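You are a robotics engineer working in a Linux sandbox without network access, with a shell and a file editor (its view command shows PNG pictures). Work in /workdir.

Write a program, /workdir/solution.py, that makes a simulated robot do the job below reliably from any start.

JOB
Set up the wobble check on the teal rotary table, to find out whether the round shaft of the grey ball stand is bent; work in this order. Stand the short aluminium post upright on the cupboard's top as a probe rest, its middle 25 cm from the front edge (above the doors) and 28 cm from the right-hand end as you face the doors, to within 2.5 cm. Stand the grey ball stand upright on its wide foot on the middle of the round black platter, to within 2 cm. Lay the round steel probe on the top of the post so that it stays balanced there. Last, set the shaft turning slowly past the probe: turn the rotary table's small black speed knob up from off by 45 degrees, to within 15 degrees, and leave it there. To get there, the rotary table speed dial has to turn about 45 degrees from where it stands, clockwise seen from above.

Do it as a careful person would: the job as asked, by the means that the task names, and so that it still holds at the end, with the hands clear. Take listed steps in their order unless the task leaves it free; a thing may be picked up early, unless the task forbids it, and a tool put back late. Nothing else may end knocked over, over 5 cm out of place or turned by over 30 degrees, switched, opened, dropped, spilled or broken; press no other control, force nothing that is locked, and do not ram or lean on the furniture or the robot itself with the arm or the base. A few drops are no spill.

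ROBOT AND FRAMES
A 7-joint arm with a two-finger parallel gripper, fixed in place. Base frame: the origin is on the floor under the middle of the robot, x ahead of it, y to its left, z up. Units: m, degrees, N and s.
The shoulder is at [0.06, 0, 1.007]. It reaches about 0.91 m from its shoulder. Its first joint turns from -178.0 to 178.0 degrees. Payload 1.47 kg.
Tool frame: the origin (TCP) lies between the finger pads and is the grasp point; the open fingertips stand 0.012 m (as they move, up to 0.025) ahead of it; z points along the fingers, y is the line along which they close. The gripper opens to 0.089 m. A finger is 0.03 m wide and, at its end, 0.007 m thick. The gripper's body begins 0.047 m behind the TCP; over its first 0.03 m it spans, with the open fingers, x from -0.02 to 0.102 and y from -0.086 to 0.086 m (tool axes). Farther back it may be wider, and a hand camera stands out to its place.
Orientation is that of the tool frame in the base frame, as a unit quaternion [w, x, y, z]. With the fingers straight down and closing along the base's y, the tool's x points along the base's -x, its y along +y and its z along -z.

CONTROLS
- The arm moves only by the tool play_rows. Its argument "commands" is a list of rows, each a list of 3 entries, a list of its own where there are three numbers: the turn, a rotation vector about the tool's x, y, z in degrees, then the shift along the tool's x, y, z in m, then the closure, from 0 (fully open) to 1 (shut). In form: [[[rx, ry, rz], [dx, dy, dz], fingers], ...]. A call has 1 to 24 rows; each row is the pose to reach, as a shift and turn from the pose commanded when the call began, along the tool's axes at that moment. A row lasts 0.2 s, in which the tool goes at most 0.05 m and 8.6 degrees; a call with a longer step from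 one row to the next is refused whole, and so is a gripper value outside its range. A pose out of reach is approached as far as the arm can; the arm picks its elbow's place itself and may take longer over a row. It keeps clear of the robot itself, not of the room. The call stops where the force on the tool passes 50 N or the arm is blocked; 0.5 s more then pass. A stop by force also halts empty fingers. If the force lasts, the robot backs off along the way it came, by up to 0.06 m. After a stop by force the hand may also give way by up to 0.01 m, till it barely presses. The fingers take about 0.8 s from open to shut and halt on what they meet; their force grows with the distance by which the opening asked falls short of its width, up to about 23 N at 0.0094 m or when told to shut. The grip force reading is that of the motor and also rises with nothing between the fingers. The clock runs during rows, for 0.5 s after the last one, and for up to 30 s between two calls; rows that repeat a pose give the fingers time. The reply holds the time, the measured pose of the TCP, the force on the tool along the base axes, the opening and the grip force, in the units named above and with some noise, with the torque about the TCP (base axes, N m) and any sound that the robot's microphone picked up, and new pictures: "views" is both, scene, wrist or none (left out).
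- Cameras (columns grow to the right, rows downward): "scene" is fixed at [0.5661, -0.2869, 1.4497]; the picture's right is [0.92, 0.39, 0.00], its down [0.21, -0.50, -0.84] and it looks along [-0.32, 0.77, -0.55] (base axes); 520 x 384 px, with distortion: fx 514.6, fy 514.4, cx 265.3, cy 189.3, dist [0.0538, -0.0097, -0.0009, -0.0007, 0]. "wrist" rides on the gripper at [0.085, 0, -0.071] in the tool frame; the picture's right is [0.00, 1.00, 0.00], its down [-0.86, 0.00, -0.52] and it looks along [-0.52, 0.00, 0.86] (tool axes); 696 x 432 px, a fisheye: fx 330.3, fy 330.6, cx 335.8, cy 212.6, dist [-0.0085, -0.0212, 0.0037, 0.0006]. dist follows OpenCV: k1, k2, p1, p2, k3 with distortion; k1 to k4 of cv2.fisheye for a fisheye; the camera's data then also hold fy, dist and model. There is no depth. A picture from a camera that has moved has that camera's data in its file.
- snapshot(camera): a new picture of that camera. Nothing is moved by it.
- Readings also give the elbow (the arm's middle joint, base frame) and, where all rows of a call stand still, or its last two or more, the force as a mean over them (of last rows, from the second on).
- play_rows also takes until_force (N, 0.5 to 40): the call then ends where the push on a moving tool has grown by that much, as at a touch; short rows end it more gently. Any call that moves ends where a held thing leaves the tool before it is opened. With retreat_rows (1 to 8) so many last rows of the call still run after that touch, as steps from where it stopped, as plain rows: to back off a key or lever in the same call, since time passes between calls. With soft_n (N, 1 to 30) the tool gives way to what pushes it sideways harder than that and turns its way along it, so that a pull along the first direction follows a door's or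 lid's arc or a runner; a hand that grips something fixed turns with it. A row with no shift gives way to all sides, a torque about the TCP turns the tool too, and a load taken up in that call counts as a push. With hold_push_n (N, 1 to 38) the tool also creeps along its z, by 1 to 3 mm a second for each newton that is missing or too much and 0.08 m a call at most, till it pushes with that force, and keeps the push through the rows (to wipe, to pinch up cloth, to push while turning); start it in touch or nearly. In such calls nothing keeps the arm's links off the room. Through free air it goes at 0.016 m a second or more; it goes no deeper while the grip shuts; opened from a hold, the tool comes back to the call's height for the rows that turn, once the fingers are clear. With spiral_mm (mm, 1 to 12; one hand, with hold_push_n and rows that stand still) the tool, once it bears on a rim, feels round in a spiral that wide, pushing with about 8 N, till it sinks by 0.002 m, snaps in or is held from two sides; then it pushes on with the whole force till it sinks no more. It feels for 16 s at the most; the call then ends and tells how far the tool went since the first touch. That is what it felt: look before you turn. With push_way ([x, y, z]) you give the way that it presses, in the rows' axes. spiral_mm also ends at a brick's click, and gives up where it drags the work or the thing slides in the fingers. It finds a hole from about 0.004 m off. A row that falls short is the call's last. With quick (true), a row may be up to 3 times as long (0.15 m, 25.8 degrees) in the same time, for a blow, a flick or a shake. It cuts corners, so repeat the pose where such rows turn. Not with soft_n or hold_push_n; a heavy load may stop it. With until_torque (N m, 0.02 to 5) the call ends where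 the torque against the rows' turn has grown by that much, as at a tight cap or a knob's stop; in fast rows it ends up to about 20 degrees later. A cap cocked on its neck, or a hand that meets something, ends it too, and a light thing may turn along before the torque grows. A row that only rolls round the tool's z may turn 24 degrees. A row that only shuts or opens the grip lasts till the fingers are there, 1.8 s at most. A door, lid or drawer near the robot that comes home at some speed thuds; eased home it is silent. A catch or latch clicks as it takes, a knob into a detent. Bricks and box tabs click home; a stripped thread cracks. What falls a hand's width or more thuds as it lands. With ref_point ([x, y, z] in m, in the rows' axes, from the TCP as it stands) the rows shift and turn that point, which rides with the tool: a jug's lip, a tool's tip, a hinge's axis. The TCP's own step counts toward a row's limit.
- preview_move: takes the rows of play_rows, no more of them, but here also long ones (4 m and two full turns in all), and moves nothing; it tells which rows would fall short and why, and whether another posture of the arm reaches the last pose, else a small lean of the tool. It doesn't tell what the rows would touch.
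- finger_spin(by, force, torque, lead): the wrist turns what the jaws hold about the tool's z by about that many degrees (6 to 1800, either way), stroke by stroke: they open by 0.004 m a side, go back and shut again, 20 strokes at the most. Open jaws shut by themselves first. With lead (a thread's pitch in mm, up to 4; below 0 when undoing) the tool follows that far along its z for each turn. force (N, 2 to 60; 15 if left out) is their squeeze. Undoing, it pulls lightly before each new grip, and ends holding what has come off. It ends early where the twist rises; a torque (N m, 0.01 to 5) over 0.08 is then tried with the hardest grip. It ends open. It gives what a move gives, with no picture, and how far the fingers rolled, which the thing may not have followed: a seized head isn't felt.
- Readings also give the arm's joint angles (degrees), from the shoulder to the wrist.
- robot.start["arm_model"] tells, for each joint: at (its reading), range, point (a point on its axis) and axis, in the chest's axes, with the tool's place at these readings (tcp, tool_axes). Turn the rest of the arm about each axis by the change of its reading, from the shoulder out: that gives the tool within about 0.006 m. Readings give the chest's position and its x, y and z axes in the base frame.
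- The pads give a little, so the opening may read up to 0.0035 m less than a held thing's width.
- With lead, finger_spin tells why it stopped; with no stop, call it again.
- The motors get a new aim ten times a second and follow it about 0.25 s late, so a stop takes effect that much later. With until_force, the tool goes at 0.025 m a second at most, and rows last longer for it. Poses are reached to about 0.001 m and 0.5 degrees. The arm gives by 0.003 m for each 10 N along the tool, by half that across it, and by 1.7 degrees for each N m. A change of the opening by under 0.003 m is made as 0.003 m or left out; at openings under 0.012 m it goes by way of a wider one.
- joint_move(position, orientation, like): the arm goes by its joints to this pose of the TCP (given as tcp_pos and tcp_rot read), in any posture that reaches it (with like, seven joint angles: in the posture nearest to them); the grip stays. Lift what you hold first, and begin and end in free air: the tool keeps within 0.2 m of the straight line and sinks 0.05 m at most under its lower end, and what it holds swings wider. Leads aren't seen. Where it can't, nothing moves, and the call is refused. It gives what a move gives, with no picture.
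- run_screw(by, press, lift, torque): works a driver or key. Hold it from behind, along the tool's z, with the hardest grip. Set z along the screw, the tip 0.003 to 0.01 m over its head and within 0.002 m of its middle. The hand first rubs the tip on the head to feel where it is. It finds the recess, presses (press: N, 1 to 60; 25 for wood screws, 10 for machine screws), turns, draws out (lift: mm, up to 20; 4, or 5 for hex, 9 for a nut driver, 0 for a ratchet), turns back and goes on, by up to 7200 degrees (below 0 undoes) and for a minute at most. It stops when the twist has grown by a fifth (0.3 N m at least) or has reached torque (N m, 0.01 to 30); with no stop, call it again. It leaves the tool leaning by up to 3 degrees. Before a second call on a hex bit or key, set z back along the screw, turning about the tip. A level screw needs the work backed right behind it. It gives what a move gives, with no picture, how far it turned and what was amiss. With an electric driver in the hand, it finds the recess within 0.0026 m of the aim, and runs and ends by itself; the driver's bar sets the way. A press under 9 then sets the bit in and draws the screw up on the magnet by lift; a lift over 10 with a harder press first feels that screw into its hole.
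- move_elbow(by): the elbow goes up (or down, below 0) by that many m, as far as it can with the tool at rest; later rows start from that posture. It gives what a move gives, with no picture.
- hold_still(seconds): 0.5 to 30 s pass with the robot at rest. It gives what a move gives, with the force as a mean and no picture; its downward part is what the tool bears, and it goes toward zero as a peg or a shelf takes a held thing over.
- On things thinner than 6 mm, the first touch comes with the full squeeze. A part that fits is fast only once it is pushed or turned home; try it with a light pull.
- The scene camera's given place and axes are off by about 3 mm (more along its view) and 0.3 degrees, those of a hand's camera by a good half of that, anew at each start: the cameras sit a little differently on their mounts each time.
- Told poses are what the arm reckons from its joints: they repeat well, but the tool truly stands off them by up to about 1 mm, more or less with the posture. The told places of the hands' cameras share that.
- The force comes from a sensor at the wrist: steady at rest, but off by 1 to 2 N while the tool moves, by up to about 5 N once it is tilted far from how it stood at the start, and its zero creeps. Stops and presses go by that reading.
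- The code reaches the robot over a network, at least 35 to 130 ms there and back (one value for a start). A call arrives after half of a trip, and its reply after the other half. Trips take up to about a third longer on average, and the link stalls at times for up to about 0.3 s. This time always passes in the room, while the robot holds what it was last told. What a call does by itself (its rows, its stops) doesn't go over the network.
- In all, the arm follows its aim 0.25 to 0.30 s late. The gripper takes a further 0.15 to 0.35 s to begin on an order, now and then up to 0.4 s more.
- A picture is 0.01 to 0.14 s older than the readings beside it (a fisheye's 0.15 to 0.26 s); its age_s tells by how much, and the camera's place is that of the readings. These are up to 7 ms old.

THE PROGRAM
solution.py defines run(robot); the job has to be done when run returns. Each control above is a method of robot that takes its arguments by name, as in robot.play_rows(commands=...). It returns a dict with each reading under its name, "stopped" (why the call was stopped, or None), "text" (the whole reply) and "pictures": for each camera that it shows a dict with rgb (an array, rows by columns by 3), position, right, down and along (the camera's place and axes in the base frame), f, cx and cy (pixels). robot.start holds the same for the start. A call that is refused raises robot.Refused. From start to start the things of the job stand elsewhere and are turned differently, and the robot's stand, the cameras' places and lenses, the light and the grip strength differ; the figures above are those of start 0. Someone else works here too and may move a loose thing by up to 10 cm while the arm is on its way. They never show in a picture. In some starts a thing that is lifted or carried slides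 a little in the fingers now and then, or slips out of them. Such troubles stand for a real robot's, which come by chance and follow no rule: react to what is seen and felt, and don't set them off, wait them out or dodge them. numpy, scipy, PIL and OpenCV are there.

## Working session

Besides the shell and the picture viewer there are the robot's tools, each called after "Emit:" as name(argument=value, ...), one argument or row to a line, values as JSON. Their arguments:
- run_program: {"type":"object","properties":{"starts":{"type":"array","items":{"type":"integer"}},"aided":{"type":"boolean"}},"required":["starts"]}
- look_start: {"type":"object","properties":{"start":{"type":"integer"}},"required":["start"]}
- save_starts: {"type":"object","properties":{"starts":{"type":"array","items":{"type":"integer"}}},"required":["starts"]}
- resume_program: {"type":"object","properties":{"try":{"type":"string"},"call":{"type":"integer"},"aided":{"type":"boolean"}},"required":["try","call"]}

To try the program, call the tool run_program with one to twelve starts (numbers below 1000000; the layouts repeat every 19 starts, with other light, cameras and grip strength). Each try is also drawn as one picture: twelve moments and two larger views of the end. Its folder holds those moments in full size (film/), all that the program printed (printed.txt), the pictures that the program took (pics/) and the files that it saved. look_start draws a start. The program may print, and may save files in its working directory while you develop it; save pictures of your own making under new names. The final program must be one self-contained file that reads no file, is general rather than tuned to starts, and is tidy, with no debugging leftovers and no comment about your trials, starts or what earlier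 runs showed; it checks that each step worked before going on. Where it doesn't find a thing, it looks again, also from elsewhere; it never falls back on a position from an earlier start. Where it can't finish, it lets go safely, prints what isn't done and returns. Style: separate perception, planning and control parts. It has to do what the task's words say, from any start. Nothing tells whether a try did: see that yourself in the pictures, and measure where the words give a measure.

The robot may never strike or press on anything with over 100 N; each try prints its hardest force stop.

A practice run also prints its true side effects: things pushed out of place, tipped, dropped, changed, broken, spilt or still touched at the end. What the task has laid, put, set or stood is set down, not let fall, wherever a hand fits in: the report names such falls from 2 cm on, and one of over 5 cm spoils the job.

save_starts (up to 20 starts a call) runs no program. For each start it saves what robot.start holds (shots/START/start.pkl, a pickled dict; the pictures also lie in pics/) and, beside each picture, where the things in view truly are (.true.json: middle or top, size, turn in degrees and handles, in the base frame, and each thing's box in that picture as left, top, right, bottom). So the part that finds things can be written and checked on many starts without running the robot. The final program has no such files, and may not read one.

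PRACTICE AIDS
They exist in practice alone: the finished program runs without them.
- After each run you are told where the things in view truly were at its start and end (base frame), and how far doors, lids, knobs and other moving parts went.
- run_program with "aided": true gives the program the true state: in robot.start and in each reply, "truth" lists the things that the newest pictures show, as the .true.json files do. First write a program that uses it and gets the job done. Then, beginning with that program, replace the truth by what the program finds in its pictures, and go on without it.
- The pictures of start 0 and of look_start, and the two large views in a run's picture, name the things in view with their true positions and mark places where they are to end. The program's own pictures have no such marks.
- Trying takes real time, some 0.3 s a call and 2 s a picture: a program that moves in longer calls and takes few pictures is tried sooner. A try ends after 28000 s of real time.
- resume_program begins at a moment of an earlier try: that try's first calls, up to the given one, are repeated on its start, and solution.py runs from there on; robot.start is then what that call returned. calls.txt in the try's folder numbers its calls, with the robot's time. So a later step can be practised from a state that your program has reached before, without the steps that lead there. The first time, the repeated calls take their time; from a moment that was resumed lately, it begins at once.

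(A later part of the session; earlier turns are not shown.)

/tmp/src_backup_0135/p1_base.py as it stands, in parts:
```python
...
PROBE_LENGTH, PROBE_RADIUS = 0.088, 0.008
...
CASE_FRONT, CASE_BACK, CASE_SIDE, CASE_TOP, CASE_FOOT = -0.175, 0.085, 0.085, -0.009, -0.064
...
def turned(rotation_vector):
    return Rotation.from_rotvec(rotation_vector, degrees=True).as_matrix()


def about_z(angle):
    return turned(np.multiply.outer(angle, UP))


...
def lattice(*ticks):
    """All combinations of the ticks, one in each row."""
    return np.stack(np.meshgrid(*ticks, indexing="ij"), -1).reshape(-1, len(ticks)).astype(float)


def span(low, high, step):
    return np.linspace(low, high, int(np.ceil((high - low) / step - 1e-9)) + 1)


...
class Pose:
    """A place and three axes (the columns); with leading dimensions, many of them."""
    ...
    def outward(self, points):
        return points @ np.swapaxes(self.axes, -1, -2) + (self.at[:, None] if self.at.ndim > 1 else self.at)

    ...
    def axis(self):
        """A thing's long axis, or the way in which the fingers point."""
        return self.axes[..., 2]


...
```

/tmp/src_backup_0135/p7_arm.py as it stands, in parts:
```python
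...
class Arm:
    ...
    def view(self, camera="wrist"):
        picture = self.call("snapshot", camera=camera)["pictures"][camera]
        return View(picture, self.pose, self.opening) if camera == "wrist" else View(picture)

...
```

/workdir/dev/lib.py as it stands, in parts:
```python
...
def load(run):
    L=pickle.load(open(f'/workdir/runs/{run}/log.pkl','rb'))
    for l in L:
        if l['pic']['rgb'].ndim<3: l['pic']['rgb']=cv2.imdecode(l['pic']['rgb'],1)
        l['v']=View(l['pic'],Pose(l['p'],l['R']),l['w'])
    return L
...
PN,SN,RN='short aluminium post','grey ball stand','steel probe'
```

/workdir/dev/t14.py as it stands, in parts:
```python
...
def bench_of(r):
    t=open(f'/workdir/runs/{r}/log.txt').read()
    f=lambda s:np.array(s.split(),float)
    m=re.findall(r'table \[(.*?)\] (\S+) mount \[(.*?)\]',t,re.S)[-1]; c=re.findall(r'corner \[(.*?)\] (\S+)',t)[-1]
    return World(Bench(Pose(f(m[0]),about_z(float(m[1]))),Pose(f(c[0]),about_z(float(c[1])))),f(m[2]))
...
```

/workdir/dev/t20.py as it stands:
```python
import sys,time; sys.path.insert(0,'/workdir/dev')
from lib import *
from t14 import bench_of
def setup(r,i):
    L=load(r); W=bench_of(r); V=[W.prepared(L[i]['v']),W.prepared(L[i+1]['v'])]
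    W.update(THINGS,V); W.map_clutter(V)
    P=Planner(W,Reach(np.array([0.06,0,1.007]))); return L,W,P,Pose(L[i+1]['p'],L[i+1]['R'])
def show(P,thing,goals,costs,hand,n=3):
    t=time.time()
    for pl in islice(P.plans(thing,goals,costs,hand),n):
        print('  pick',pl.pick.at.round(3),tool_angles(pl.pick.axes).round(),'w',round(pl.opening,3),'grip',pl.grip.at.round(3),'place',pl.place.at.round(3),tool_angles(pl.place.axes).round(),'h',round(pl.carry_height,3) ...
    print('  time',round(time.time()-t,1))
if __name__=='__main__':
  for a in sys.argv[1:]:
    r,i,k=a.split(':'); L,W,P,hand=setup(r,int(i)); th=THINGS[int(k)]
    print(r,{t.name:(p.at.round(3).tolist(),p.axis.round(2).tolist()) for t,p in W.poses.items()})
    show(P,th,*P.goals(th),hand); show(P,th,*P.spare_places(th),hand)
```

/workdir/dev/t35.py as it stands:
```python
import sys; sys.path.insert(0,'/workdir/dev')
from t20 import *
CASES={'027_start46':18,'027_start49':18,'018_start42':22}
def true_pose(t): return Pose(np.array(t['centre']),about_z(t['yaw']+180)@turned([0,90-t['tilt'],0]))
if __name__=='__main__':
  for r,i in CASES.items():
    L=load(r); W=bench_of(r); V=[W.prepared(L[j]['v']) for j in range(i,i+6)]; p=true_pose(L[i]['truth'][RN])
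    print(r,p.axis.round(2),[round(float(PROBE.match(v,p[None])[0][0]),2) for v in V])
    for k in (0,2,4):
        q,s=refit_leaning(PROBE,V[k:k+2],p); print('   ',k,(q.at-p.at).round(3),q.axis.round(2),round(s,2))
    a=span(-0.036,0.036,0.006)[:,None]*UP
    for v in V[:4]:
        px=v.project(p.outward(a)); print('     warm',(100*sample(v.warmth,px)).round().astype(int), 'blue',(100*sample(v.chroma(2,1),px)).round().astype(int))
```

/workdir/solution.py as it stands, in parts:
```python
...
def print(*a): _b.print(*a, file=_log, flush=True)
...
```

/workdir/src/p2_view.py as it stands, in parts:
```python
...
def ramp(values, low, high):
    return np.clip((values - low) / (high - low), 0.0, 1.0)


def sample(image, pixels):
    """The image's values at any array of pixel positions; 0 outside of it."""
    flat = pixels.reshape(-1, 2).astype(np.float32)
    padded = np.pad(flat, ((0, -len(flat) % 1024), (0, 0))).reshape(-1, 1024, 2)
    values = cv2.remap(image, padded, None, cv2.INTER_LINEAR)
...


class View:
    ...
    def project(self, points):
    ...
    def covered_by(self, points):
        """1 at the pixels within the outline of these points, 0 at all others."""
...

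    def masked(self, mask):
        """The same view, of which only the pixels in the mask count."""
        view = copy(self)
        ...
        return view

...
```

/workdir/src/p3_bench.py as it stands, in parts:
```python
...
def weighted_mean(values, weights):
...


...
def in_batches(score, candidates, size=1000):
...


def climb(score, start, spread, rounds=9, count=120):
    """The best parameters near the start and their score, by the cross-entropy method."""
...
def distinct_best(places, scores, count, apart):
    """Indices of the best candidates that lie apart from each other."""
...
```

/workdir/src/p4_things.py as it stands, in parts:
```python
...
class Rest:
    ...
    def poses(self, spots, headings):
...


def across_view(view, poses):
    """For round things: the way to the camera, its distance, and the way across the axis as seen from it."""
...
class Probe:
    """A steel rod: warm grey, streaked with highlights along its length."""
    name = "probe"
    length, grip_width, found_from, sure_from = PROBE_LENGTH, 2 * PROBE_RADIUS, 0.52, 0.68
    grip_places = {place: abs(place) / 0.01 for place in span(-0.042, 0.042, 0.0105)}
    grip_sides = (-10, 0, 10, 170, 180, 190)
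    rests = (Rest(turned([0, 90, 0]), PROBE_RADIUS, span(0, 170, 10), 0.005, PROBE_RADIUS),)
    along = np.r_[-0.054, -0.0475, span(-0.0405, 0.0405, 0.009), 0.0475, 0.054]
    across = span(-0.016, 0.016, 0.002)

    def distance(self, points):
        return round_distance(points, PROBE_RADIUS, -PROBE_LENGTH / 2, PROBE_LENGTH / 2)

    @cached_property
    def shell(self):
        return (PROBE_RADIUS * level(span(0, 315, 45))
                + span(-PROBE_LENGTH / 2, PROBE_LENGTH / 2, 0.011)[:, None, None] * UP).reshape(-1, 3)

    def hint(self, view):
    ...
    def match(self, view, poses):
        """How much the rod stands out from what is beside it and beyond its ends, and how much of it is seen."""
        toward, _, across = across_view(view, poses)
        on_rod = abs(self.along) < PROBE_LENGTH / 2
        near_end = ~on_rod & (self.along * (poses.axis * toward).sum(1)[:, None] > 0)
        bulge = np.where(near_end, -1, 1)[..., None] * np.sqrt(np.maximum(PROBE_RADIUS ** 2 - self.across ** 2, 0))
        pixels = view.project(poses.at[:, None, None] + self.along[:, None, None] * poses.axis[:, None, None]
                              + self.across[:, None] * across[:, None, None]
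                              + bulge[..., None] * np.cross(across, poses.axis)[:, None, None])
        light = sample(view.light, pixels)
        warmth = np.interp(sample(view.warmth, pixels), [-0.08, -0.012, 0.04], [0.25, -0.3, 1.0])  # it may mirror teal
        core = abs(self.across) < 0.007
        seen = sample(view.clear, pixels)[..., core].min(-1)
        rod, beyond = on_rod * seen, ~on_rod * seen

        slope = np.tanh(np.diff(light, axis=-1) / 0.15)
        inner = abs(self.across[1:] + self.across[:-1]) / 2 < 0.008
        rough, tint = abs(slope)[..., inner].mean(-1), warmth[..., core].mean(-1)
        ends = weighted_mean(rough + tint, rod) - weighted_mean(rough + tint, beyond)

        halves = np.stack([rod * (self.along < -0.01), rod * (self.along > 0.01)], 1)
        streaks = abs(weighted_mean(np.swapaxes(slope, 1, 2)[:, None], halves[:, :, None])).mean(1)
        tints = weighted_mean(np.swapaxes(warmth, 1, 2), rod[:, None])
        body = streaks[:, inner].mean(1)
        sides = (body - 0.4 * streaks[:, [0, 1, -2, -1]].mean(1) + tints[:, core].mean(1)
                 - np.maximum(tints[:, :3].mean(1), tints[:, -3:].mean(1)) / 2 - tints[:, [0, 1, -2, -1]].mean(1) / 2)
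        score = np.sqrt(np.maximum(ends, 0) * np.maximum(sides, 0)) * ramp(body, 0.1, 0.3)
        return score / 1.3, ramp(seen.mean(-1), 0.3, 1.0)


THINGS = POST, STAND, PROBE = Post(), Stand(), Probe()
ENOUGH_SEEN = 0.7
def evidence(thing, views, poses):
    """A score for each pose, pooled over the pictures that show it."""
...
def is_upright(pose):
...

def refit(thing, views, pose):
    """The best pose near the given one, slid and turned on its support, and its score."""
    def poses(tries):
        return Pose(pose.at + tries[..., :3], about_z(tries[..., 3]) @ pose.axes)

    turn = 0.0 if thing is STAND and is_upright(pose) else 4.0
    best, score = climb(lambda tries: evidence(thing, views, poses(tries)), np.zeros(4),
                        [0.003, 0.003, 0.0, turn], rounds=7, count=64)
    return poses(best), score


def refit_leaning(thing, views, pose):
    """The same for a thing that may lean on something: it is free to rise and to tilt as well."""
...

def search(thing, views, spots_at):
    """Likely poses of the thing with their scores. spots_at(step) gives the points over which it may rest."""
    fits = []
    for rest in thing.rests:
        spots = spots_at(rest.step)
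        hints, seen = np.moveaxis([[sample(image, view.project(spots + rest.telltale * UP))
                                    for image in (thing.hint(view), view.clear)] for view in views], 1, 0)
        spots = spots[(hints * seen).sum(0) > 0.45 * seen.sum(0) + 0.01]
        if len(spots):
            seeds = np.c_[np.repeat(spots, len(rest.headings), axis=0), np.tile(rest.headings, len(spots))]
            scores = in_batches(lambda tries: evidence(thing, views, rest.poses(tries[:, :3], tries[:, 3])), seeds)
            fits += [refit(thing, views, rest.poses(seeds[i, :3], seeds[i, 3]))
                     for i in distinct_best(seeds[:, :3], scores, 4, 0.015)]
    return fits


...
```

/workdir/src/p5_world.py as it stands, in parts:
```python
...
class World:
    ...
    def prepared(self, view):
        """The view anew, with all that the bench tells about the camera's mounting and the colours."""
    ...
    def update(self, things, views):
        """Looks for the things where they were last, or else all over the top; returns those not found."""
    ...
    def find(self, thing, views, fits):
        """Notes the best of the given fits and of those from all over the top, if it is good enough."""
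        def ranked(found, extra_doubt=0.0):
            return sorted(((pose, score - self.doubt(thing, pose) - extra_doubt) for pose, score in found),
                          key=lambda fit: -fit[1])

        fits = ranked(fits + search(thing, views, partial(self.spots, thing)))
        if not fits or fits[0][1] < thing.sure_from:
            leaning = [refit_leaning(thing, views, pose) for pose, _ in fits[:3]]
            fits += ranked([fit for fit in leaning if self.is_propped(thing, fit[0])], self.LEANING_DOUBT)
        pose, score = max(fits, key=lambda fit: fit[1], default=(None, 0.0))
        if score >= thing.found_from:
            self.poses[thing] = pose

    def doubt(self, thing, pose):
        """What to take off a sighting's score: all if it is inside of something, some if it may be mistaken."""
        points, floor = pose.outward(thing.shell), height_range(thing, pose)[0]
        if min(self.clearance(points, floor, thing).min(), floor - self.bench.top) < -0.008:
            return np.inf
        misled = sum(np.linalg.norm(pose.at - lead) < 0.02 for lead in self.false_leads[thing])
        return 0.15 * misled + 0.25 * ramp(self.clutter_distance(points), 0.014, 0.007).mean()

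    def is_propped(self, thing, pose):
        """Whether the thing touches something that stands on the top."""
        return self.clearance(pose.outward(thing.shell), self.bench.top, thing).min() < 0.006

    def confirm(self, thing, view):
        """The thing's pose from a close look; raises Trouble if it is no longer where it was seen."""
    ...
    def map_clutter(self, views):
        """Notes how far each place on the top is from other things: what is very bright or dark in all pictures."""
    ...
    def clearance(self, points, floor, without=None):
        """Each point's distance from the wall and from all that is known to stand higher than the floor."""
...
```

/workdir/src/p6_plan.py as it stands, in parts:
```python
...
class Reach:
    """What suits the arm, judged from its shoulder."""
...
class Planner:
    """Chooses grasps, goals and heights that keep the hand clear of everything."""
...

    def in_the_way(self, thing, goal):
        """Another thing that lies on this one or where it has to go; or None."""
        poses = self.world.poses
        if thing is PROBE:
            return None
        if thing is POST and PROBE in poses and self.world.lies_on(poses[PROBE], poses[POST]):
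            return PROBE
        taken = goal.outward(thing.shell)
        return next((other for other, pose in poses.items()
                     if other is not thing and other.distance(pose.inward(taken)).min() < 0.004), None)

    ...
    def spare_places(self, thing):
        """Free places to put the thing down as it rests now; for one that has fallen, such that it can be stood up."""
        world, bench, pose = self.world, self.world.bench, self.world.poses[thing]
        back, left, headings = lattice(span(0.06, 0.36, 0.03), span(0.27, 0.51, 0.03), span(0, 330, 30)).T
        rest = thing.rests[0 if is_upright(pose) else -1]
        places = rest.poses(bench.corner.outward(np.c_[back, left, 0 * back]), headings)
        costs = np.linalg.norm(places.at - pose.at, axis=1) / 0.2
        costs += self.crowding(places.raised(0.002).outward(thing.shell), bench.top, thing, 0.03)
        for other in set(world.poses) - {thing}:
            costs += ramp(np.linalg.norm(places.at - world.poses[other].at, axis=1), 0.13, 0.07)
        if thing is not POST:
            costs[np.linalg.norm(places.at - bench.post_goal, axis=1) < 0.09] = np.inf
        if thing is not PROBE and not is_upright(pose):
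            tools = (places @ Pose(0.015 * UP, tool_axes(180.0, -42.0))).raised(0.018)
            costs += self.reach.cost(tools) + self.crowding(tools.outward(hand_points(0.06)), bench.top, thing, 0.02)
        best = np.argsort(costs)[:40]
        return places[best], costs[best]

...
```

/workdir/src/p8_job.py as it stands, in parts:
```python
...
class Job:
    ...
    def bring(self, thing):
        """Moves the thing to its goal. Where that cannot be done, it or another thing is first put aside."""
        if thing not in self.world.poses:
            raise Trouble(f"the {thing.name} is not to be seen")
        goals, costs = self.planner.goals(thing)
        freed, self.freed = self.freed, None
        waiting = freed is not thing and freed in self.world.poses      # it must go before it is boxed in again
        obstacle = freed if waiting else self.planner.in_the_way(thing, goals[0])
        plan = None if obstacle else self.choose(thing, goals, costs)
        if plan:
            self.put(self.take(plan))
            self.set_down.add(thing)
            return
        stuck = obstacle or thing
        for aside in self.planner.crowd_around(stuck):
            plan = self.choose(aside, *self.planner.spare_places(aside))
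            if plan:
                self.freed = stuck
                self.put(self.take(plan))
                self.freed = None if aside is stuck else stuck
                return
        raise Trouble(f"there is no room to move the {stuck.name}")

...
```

```bash
cd /workdir; cat > dev/t38.py <<'EOF'
import sys,time; sys.path.insert(0,'/workdir/dev')
from t20 import *
from t35 import true_pose
def dull(self, view, poses):
    toward, _, across = across_view(view, poses)
    on_rod = abs(self.along) < PROBE_LENGTH / 2
    near_end = ~on_rod & (self.along * (poses.axis * toward).sum(1)[:, None] > 0)
    bulge = np.where(near_end, -1, 1)[..., None] * np.sqrt(np.maximum(PROBE_RADIUS ** 2 - self.across ** 2, 0))
    pixels = view.project(poses.at[:, None, None] + self.along[:, None, None] * poses.axis[:, None, None]
                          + self.across[:, None] * across[:, None, None]
                          + bulge[..., None] * np.cross(across, poses.axis)[:, None, None])
    light, warmth = sample(view.light, pixels), sample(view.warmth, pixels)
    core = abs(self.across) < 0.007
    seen = sample(view.clear, pixels)[..., core].min(-1)
    rod, beyond = on_rod * seen, ~on_rod * seen
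    inner, outer = [6, 10], [3, 13]
    edges = np.tanh(abs(light[..., inner] - light[..., outer]) / 0.25 + np.maximum(warmth[..., inner] - warmth[..., outer], 0) / 0.03)
    steel = np.sqrt(edges.prod(-1)) * ramp(warmth[..., 6:11].mean(-1), -0.015, 0.02)
    return weighted_mean(steel, rod) - 0.4 * weighted_mean(steel, beyond), ramp(seen.mean(-1), 0.3, 1.0)
def seeds(W):
    back, tilt, yaw = lattice(span(CASE_FRONT, CASE_BACK, 0.004), span(38, 78, 5), span(-60, 60, 10)).T
    axes = about_z(yaw - 90) @ turned(np.multiply.outer(90 - tilt, [0, 1, 0]))
    s, c = np.sin(np.radians(tilt)), np.cos(np.radians(tilt))
    edge = np.c_[back, 0 * back + CASE_SIDE, 0 * back + CASE_TOP] - PROBE_RADIUS * axes[..., 0]
    height = CASE_FOOT + PROBE_RADIUS * c + PROBE_LENGTH / 2 * s
    return W.bench.table @ Pose(edge + ((height - edge[:, 2]) / s)[:, None] * axes[..., 2], axes)
if __name__=='__main__':
  for r in sys.argv[1:]:
    L=load(r); W=bench_of(r); I=[i for i,l in enumerate(L) if 'survey' in l['tag']]
    lean=[i for i in I if L[i]['truth'] and 0.845<L[i]['truth'][RN]['centre'][2]<0.89][:6]
    for i in lean[::2] or I[4:10:2]:
        V=[W.prepared(L[j]['v']) for j in (i,i+1)]
        if not lean or i==lean[0]: W.poses={}; W.update([POST,STAND],V)
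        old=Probe.match; Probe.match=dull; t=time.time(); Q=seeds(W)
        sc=np.concatenate([evidence(PROBE,V,Q[k:k+1000]) for k in range(0,len(Q.at),1000)]); o=[]
        for k in distinct_best(Q.at,sc,3,0.015):
            q,s=refit_leaning(PROBE,V,Q[k]); ref=np.array(L[i]['truth'][RN]['centre']) if lean else 0
            o.append(f'{sc[k]:.2f}{(1000*(Q[k].at-ref)).round().astype(int).tolist()}->{s:.2f}{(1000*(q.at-ref)).round().astype(int).tolist()}{"X" if W.doubt(PROBE,q)>1 else ""}'.replace(' ',''))
            if lean and len(o)==1: o[0]+=f'/{np.degrees(np.arccos(abs(Q[k].axis@true_pose(L[i]["truth"][RN]).axis))):.0f}/{np.degrees(np.arccos(abs(q.axis@true_pose(L[i]["truth"][RN]).axis))):.0f}deg'
        Probe.match=old; print(r,i,' | '.join(o))
EOF
export OMP_NUM_THREADS=1; python3 dev/t38.py 027_start46 027_start49 018_start42 029_start39 > /tmp/a.txt & python3 dev/t38.py 019_start400 019_start405 019_start408 014_start130; wait; cat /tmp/a.txt
```

```text
019_start400 6 0.34[555,395,853]->0.50[546,402,849]X | 0.31[565,377,858]->0.52[557,390,853]X | 0.30[538,390,853]->0.52[547,394,867]X
019_start400 10 0.34[542,390,853]->0.60[545,394,874]X | 0.31[560,393,853]->0.60[545,394,874]X | 0.31[562,376,859]->0.60[551,391,859]X
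019_start400 14 0.56[542,364,864]->0.70[545,389,871] | 0.51[547,395,853]->0.87[530,401,905] | 0.49[564,393,853]->0.65[547,400,873]
019_start405 6 0.42[549,344,851]->0.61[546,341,870]X | 0.39[559,317,861]->0.64[555,332,848]X | 0.36[545,311,862]->0.61[541,325,850]X
019_start405 10 0.40[552,342,851]->0.67[540,350,869]X | 0.37[559,317,861]->0.59[555,332,861] | 0.37[545,324,851]->0.60[549,324,831]X
019_start405 14 0.60[541,314,862]->0.73[535,329,853]X | 0.57[550,339,851]->0.69[537,352,862] | 0.49[537,328,855]->0.75[529,345,896]
019_start408 6 0.32[544,291,852]->0.64[544,293,877]X | 0.31[392,291,852]->0.81[370,338,827]X | 0.31[564,277,859]->0.67[551,289,864]
019_start408 10 0.36[385,296,852]->0.86[372,333,830] | 0.33[550,294,852]->0.63[544,293,876]X | 0.32[564,277,859]->0.64[552,289,861]
019_start408 14 0.52[540,266,864]->0.70[540,290,872] | 0.51[562,294,852]->0.66[547,303,874] | 0.45[555,265,861]->0.66[540,267,893]
014_start130 4 0.23[396,198,861]->0.29[382,198,861] | 0.22[406,212,861]->0.35[402,214,871] | 0.20[419,225,861]->0.34[396,213,878]
014_start130 8 0.43[498,345,850]->0.67[487,343,862]X | 0.38[486,336,850]->0.60[480,339,862]X | 0.37[513,356,850]->0.55[489,347,844]X
014_start130 12 0.43[511,348,852]->0.72[503,347,841]X | 0.38[489,337,850]->0.69[499,344,861]X | 0.33[537,344,861]->0.51[537,351,814]X
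027_start46 18 0.67[0,0,1]->0.79[-1,-3,0]/6/16deg | 0.64[4,-17,7]->0.75[-1,-22,28] | 0.44[-3,14,-4]->0.79[-1,-3,0]
027_start46 20 0.69[0,0,1]->0.76[0,-4,1]/6/15deg | 0.56[1,-19,7]->0.82[0,-25,34] | 0.47[144,-17,5]->0.85[142,-26,-9]X
027_start46 22 0.77[-3,-11,6]->0.91[2,-25,21]/10/16deg | 0.54[0,6,-1]->0.70[-1,-4,-4]X | 0.53[12,-16,6]->0.89[-1,-12,16]
027_start49 18 0.78[0,-2,2]->0.81[1,0,1]/7/8deg | 0.58[4,-25,10]->0.69[3,-24,13] | 0.41[-12,-27,11]->0.68[0,-20,23]
027_start49 20 0.64[0,-2,2]->0.75[2,1,-6]/7/12deg | 0.60[3,-19,9]->0.77[0,-27,20] | 0.35[136,-25,7]->0.50[121,-26,20]
027_start49 22 0.69[-8,-21,10]->0.91[-5,-31,27]/18/17deg | 0.62[0,-2,2]->0.71[0,0,-4] | 0.53[8,-22,10]->0.84[1,-22,28]
018_start42 22 0.49[2,-6,5]->0.62[1,-10,15]/18/11deg | 0.37[0,11,-2]->0.60[1,-3,6] | 0.26[107,20,-7]->0.59[103,20,1]
018_start42 24 0.42[11,-9,4]->0.54[9,-7,2]/27/32deg | 0.42[0,2,1]->0.58[1,-17,28] | 0.24[124,0,-4]->0.39[76,-26,69]
018_start42 26 0.59[1,-5,5]->0.91[2,-28,51]/17/3deg | 0.38[-15,-4,3]->0.80[3,-16,42] | 0.31[99,24,-7]->0.39[101,26,2]X
029_start39 30 0.72[0,1,3]->0.80[1,1,-4]/7/16deg | 0.71[12,-9,9]->0.84[12,-10,6] | 0.46[36,2,-2]->0.53[34,1,1]
029_start39 32 0.78[34,-11,7]->0.96[20,-8,13]/47/61deg | 0.68[4,2,0]->0.80[0,2,6] | 0.68[14,-7,6]->0.96[21,-8,13]
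029_start39 35 0.74[12,-9,9]->0.81[14,-10,11]X/31/58deg | 0.70[0,1,3]->0.82[1,-1,0] | 0.44[-14,12,-2]->0.82[2,-1,-1]
```

```bash
cd /workdir; cp -r src /tmp/src_backup_0300; python3 - <<'EOF'
def sub(p,a,b):
    s=open(p).read(); assert s.count(a)==1,(p,a,s.count(a)); open(p,'w').write(s.replace(a,b))
p='src/p4_things.py'; s=open(p).read()
a=s.index("        light = sample(view.light, pixels)\n        warmth = np.interp"); b=s.index("THINGS = POST, STAND, PROBE")
s=s[:a]+'''        light, warmth = sample(view.light, pixels), sample(view.warmth, pixels)
        seen = sample(view.clear, pixels)[..., self.core].min(-1)
        looks = light, warmth, on_rod * seen, ~on_rod * seen
        return np.where(is_steep(poses), self.outlined(*looks), self.streaked(*looks)), ramp(seen.mean(-1), 0.3, 1.0)

    def streaked(self, light, warmth, rod, beyond):
        """The score of a lying rod, which mirrors the lamps in long streaks."""
        warmth = np.interp(warmth, [-0.08, -0.012, 0.04], [0.25, -0.3, 1.0])    # it may mirror the teal case too
        slope = np.tanh(np.diff(light, axis=-1) / 0.15)
        inner = abs(self.across[1:] + self.across[:-1]) / 2 < 0.008
        rough, tint = abs(slope)[..., inner].mean(-1), warmth[..., self.core].mean(-1)
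        ends = weighted_mean(rough + tint, rod) - weighted_mean(rough + tint, beyond)

        halves = np.stack([rod * (self.along < -0.01), rod * (self.along > 0.01)], 1)
        streaks = abs(weighted_mean(np.swapaxes(slope, 1, 2)[:, None], halves[:, :, None])).mean(1)
        tints = weighted_mean(np.swapaxes(warmth, 1, 2), rod[:, None])
        body = streaks[:, inner].mean(1)
        sides = (body - 0.4 * streaks[:, [0, 1, -2, -1]].mean(1) + tints[:, self.core].mean(1)
                 - np.maximum(tints[:, :3].mean(1), tints[:, -3:].mean(1)) / 2 - tints[:, [0, 1, -2, -1]].mean(1) / 2)
        return np.sqrt(np.maximum(ends, 0) * np.maximum(sides, 0)) * ramp(body, 0.1, 0.3) / 1.3

    def outlined(self, light, warmth, rod, beyond):
        """The score of a steep rod, which is dull: it has to differ from what is on both sides of it."""
        within, beside = [6, -7], [3, -4]
        edges = np.tanh(abs(light[..., within] - light[..., beside]) / 0.25
                        + np.maximum(warmth[..., within] - warmth[..., beside], 0) / 0.03)
        steel = np.sqrt(edges.prod(-1)) * ramp(warmth[..., 6:-6].mean(-1), -0.015, 0.02)
        return 1.3 * weighted_mean(steel, rod) - 0.5 * weighted_mean(steel, beyond)


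'''+s[b:]
open(p,'w').write(s)
sub(p,'''    across = span(-0.016, 0.016, 0.002)
''','''    across = span(-0.016, 0.016, 0.002)
    core = abs(across) < 0.007
''')
sub(p,'"""A steel rod: warm grey, streaked with highlights along its length."""','"""A rod of warm grey steel."""')
sub(p,'''def refit(thing, views, pose):''','''def is_steep(poses):
    return abs(poses.axis[..., 2]) > 0.5


def refit(thing, views, pose):''')
sub(p,'''def search(thing, views, spots_at):''','''def search_case_edge(views, table):
    """The likeliest pose of the probe with one end on the top, leaning on the case's left edge; and its score."""
    def poses(tries):
        back, tilt, heading = tries.T
        axes = about_z(heading) @ turned(np.multiply.outer(90 - np.clip(tilt, 38, 80), [0, 1, 0]))
        under, along = axes[..., 0], axes[..., 2]
        at_edge = np.outer(back, [1, 0, 0]) + [0, CASE_SIDE, CASE_TOP] - PROBE_RADIUS * under
        lowest = (at_edge + PROBE_RADIUS * under - PROBE_LENGTH / 2 * along)[:, 2]
        return table @ Pose(at_edge + ((CASE_FOOT - lowest) / along[:, 2])[:, None] * along, axes)

    def score(tries):
        return evidence(PROBE, views, poses(tries))

    seeds = lattice(span(CASE_FRONT, CASE_BACK, 0.004), span(38, 78, 5), span(-150, -30, 10))
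    best, top = climb(score, seeds[np.argmax(in_batches(score, seeds))], [0.003, 4.0, 6.0])
    return poses(best[None])[0], top


def search(thing, views, spots_at):''')
sub('src/p5_world.py','''            leaning = [refit_leaning(thing, views, pose) for pose, _ in fits[:3]]
            fits += ranked([fit for fit in leaning if self.is_propped(thing, fit[0])], self.LEANING_DOUBT)
''','''            fits += ranked(self.leaning_fits(thing, views, fits[:3]), self.LEANING_DOUBT)
''')
sub('src/p5_world.py','''    def is_propped(self, thing, pose):
        """Whether the thing touches something that stands on the top."""
        return self.clearance(pose.outward(thing.shell), self.bench.top, thing).min() < 0.006

''','')
sub('src/p5_world.py','''    def doubt(self, thing, pose):''','''    def leaning_fits(self, thing, views, plain_fits):
        """Poses in which the thing leans on something, with their scores."""
        if thing is PROBE:
            for other, pose in self.poses.items():
                views = [view.masked(1 - view.covered_by(pose.outward(other.shell))) for view in views]
            return [search_case_edge(views, self.bench.table)]
        return [(pose, score) for pose, score in (refit_leaning(thing, views, start) for start, _ in plain_fits)
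                if self.clearance(pose.outward(thing.shell), self.bench.top).min() < 0.006]

    def doubt(self, thing, pose):''')
sub('src/p6_plan.py','''        """Another thing that lies on this one or where it has to go; or None."""
        poses = self.world.poses
        if thing is PROBE:
            return None
''','''        """What has to be put aside before the thing can go to its goal; or None."""
        poses = self.world.poses
        if thing is PROBE:      # its pose is known well enough to balance it only once it lies flat
            return PROBE if is_steep(poses[PROBE]) else None
''')
sub('src/p6_plan.py','def in_the_way(self, thing, goal):','def first_aside(self, thing, goal):')
sub('src/p8_job.py','self.planner.in_the_way(','self.planner.first_aside(')
sub('src/p6_plan.py','''        costs = np.linalg.norm(places.at - pose.at, axis=1) / 0.2
''','''        costs = np.linalg.norm(places.at - pose.at, axis=1) / 0.2 + 2 * ramp(back, 0.12, 0.06)
''')
sub('src/p6_plan.py','rest = thing.rests[0 if is_upright(pose) else -1]','rest = thing.rests[0 if is_upright(pose) else -1]')
EOF
cat > dev/t39.py <<'EOF'
import sys,time; sys.path.insert(0,'/workdir/dev')
from t20 import *
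from t35 import true_pose
for r in sys.argv[1:]:
    L=load(r); W=bench_of(r); I=[i for i,l in enumerate(L) if 'survey' in l['tag']]
    lean=[i for i in I if L[i]['truth'] and 0.845<L[i]['truth'][RN]['centre'][2]<0.89][:6]; o=[]
    for i in lean[::2] or I[2:12:2]:
        V=[W.prepared(L[j]['v']) for j in (i,i+1)]
        if not lean or i==lean[0]: W.poses={}; W.update([POST,STAND],V)
        W.poses.pop(PROBE,0); (q,s),=W.leaning_fits(PROBE,V,[]); d=W.doubt(PROBE,q)
        o.append(f'{s:.2f}-{d:.2f}')
        if lean:
            tp=true_pose(L[i]['truth'][RN]); o[-1]+=f' {(1000*(q.at-tp.at)).round()} {np.degrees(np.arccos(abs(q.axis@tp.axis))):.0f}deg'
            if i==lean[0]:
                W.poses[PROBE]=q; W.map_clutter(V); P=Planner(W,Reach(np.array([0.06,0,1.007]))); show(P,PROBE,*P.spare_places(PROBE),Pose(L[i+1]['p'],L[i+1]['R']),1)
    print(r,' | '.join(o))
EOF
export OMP_NUM_THREADS=1; python3 dev/t39.py 027_start46 027_start49 018_start42 029_start39 019_start401 019_start402 > /tmp/a.txt & python3 dev/t39.py 019_start400 019_start405 019_start408 014_start130 019_start411 019_start410; wait; cat /tmp/a.txt
```

```text
019_start400 0.23-0.00 | 0.44-0.00 | 0.46-0.00 | 0.75-0.00 | 0.76-0.00
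019_start405 0.27-0.00 | 0.61-0.00 | 0.55-0.00 | 0.81-0.00 | 0.77-0.00
019_start408 0.52-0.00 | 0.44-0.00 | 0.50-0.00 | 0.74-0.00 | 0.76-0.00
014_start130 0.42-0.00 | 0.33-0.00 | 0.61-0.00 | 0.60-0.00 | 0.50-0.00
019_start411 0.27-0.00 | 0.57-0.00 | 0.54-0.00 | 0.74-0.00 | 0.77-0.00
019_start410 0.38-0.00 | 0.43-0.00 | 0.55-0.00 | 0.68-0.00 | 0.70-0.00
  time 2.7
027_start46 0.99-0.00 [-1. -1.  1.] 6deg | 0.94-0.00 [0. 1. 1.] 7deg | 1.08-0.00 [ -1. -11.   6.] 10deg
  time 2.6
027_start49 1.06-0.00 [1. 0. 1.] 8deg | 0.94-0.00 [1. 1. 1.] 9deg | 1.05-0.00 [ -6. -21.  10.] 19deg
  time 2.4
018_start42 0.73-0.00 [-1. -7.  4.] 17deg | 0.65-0.00 [  9. -10.   3.] 29deg | 0.85-0.00 [ 0. -5.  4.] 16deg
  time 2.6
029_start39 1.19-0.00 [11. -9.  9.] 31deg | 1.10-0.00 [ 37. -12.   8.] 46deg | 1.07-0.00 [ 17. -14.   9.] 39deg
019_start401 0.42-0.00 | 0.49-0.00 | 0.47-0.00 | 0.81-0.00 | 0.77-0.00
019_start402 0.47-0.00 | 0.54-0.00 | 0.51-0.00 | 0.77-0.00 | 0.75-0.00
```

```bash
cd /workdir; ls; ls src dev; wc -l src/*; ls /tmp/src_backup_0300; diff -r src /tmp/src_backup_0300 | head -200
```

```text
dev
pics
runs
shots
solution.py
src
start0
dev:
a.png
aided1_DO_NOT_RUN.txt
b.png
base.py
build.sh
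cam.py
chroma.py
harness.txt
hook_drop.txt
hook_hand.txt
hook_inhand.txt
hook_resume.txt
hook_tight.txt
ik.py
lg.sh
lib.py
m_scene_0.png
m_scene_1.png
m_scene_2.png
m_wrist_0.png
m_wrist_1.png
m_wrist_2.png
meas.py
mont.py
sheet.py
slides.py
snaps.py
t1.py
t10.py
t11.py
t12.py
t13.py
t14.py
t15.py
t16.py
t17.py
t18.py
t19.py
t2.py
t20.py
t21.py
t22.py
t23.py
t24.py
t25.py
t26.py
t27.py
t28.py
t29.py
t3.py
t30.py
t31.py
t32.py
t33.py
t34.py
t35.py
t36.py
t37.py
t38.py
t39.py
t4.py
t5.py
t6.py
t7.py
t8.py
t9.py
tab.py

src:
p1_base.py
p2_view.py
p3_bench.py
p4_things.py
p5_world.py
p6_plan.py
p7_arm.py
p8_job.py
  176 src/p1_base.py
  134 src/p2_view.py
  239 src/p3_bench.py
  354 src/p4_things.py
  151 src/p5_world.py
  258 src/p6_plan.py
  108 src/p7_arm.py
  246 src/p8_job.py
 1666 total
p1_base.py
p2_view.py
p3_bench.py
p4_things.py
p5_world.py
p6_plan.py
p7_arm.py
p8_job.py
diff -r src/p4_things.py /tmp/src_backup_0300/p4_things.py
197c197
<     """A rod of warm grey steel."""
---
>     """A steel rod: warm grey, streaked with highlights along its length."""
205d204
<     core = abs(across) < 0.007
227,234c226,231
<         light, warmth = sample(view.light, pixels), sample(view.warmth, pixels)
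<         seen = sample(view.clear, pixels)[..., self.core].min(-1)
<         looks = light, warmth, on_rod * seen, ~on_rod * seen
<         return np.where(is_steep(poses), self.outlined(*looks), self.streaked(*looks)), ramp(seen.mean(-1), 0.3, 1.0)
< 
<     def streaked(self, light, warmth, rod, beyond):
<         """The score of a lying rod, which mirrors the lamps in long streaks."""
<         warmth = np.interp(warmth, [-0.08, -0.012, 0.04], [0.25, -0.3, 1.0])    # it may mirror the teal case too
---
>         light = sample(view.light, pixels)
>         warmth = np.interp(sample(view.warmth, pixels), [-0.08, -0.012, 0.04], [0.25, -0.3, 1.0])  # it may mirror teal
>         core = abs(self.across) < 0.007
>         seen = sample(view.clear, pixels)[..., core].min(-1)
>         rod, beyond = on_rod * seen, ~on_rod * seen
> 
237c234
<         rough, tint = abs(slope)[..., inner].mean(-1), warmth[..., self.core].mean(-1)
---
>         rough, tint = abs(slope)[..., inner].mean(-1), warmth[..., core].mean(-1)
244c241
<         sides = (body - 0.4 * streaks[:, [0, 1, -2, -1]].mean(1) + tints[:, self.core].mean(1)
---
>         sides = (body - 0.4 * streaks[:, [0, 1, -2, -1]].mean(1) + tints[:, core].mean(1)
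246,254c243,244
<         return np.sqrt(np.maximum(ends, 0) * np.maximum(sides, 0)) * ramp(body, 0.1, 0.3) / 1.3
< 
<     def outlined(self, light, warmth, rod, beyond):
<         """The score of a steep rod, which is dull: it has to differ from what is on both sides of it."""
<         within, beside = [6, -7], [3, -4]
<         edges = np.tanh(abs(light[..., within] - light[..., beside]) / 0.25
<                         + np.maximum(warmth[..., within] - warmth[..., beside], 0) / 0.03)
<         steel = np.sqrt(edges.prod(-1)) * ramp(warmth[..., 6:-6].mean(-1), -0.015, 0.02)
<         return 1.3 * weighted_mean(steel, rod) - 0.5 * weighted_mean(steel, beyond)
---
>         score = np.sqrt(np.maximum(ends, 0) * np.maximum(sides, 0)) * ramp(body, 0.1, 0.3)
>         return score / 1.3, ramp(seen.mean(-1), 0.3, 1.0)
271,274d260
< def is_steep(poses):
<     return abs(poses.axis[..., 2]) > 0.5
< 
< 
294,311d279
< 
< 
< def search_case_edge(views, table):
<     """The likeliest pose of the probe with one end on the top, leaning on the case's left edge; and its score."""
<     def poses(tries):
<         back, tilt, heading = tries.T
<         axes = about_z(heading) @ turned(np.multiply.outer(90 - np.clip(tilt, 38, 80), [0, 1, 0]))
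<         under, along = axes[..., 0], axes[..., 2]
<         at_edge = np.outer(back, [1, 0, 0]) + [0, CASE_SIDE, CASE_TOP] - PROBE_RADIUS * under
<         lowest = (at_edge + PROBE_RADIUS * under - PROBE_LENGTH / 2 * along)[:, 2]
<         return table @ Pose(at_edge + ((CASE_FOOT - lowest) / along[:, 2])[:, None] * along, axes)
< 
<     def score(tries):
<         return evidence(PROBE, views, poses(tries))
< 
<     seeds = lattice(span(CASE_FRONT, CASE_BACK, 0.004), span(38, 78, 5), span(-150, -30, 10))
<     best, top = climb(score, seeds[np.argmax(in_batches(score, seeds))], [0.003, 4.0, 6.0])
<     return poses(best[None])[0], top
diff -r src/p5_world.py /tmp/src_backup_0300/p5_world.py
76c76,77
<             fits += ranked(self.leaning_fits(thing, views, fits[:3]), self.LEANING_DOUBT)
---
>             leaning = [refit_leaning(thing, views, pose) for pose, _ in fits[:3]]
>             fits += ranked([fit for fit in leaning if self.is_propped(thing, fit[0])], self.LEANING_DOUBT)
81,89d81
<     def leaning_fits(self, thing, views, plain_fits):
<         """Poses in which the thing leans on something, with their scores."""
<         if thing is PROBE:
<             for other, pose in self.poses.items():
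<                 views = [view.masked(1 - view.covered_by(pose.outward(other.shell))) for view in views]
<             return [search_case_edge(views, self.bench.table)]
<         return [(pose, score) for pose, score in (refit_leaning(thing, views, start) for start, _ in plain_fits)
<                 if self.clearance(pose.outward(thing.shell), self.bench.top).min() < 0.006]
< 
96a89,92
> 
>     def is_propped(self, thing, pose):
>         """Whether the thing touches something that stands on the top."""
>         return self.clearance(pose.outward(thing.shell), self.bench.top, thing).min() < 0.006
diff -r src/p6_plan.py /tmp/src_backup_0300/p6_plan.py
111,112c111,112
<     def first_aside(self, thing, goal):
<         """What has to be put aside before the thing can go to its goal; or None."""
---
>     def in_the_way(self, thing, goal):
>         """Another thing that lies on this one or where it has to go; or None."""
114,115c114,115
<         if thing is PROBE:      # its pose is known well enough to balance it only once it lies flat
<             return PROBE if is_steep(poses[PROBE]) else None
---
>         if thing is PROBE:
>             return None
145c145
<         costs = np.linalg.norm(places.at - pose.at, axis=1) / 0.2 + 2 * ramp(back, 0.12, 0.06)
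---
>         costs = np.linalg.norm(places.at - pose.at, axis=1) / 0.2
diff -r src/p8_job.py /tmp/src_backup_0300/p8_job.py
137c137
<         obstacle = freed if waiting else self.planner.first_aside(thing, goals[0])
---
>         obstacle = freed if waiting else self.planner.in_the_way(thing, goals[0])
```

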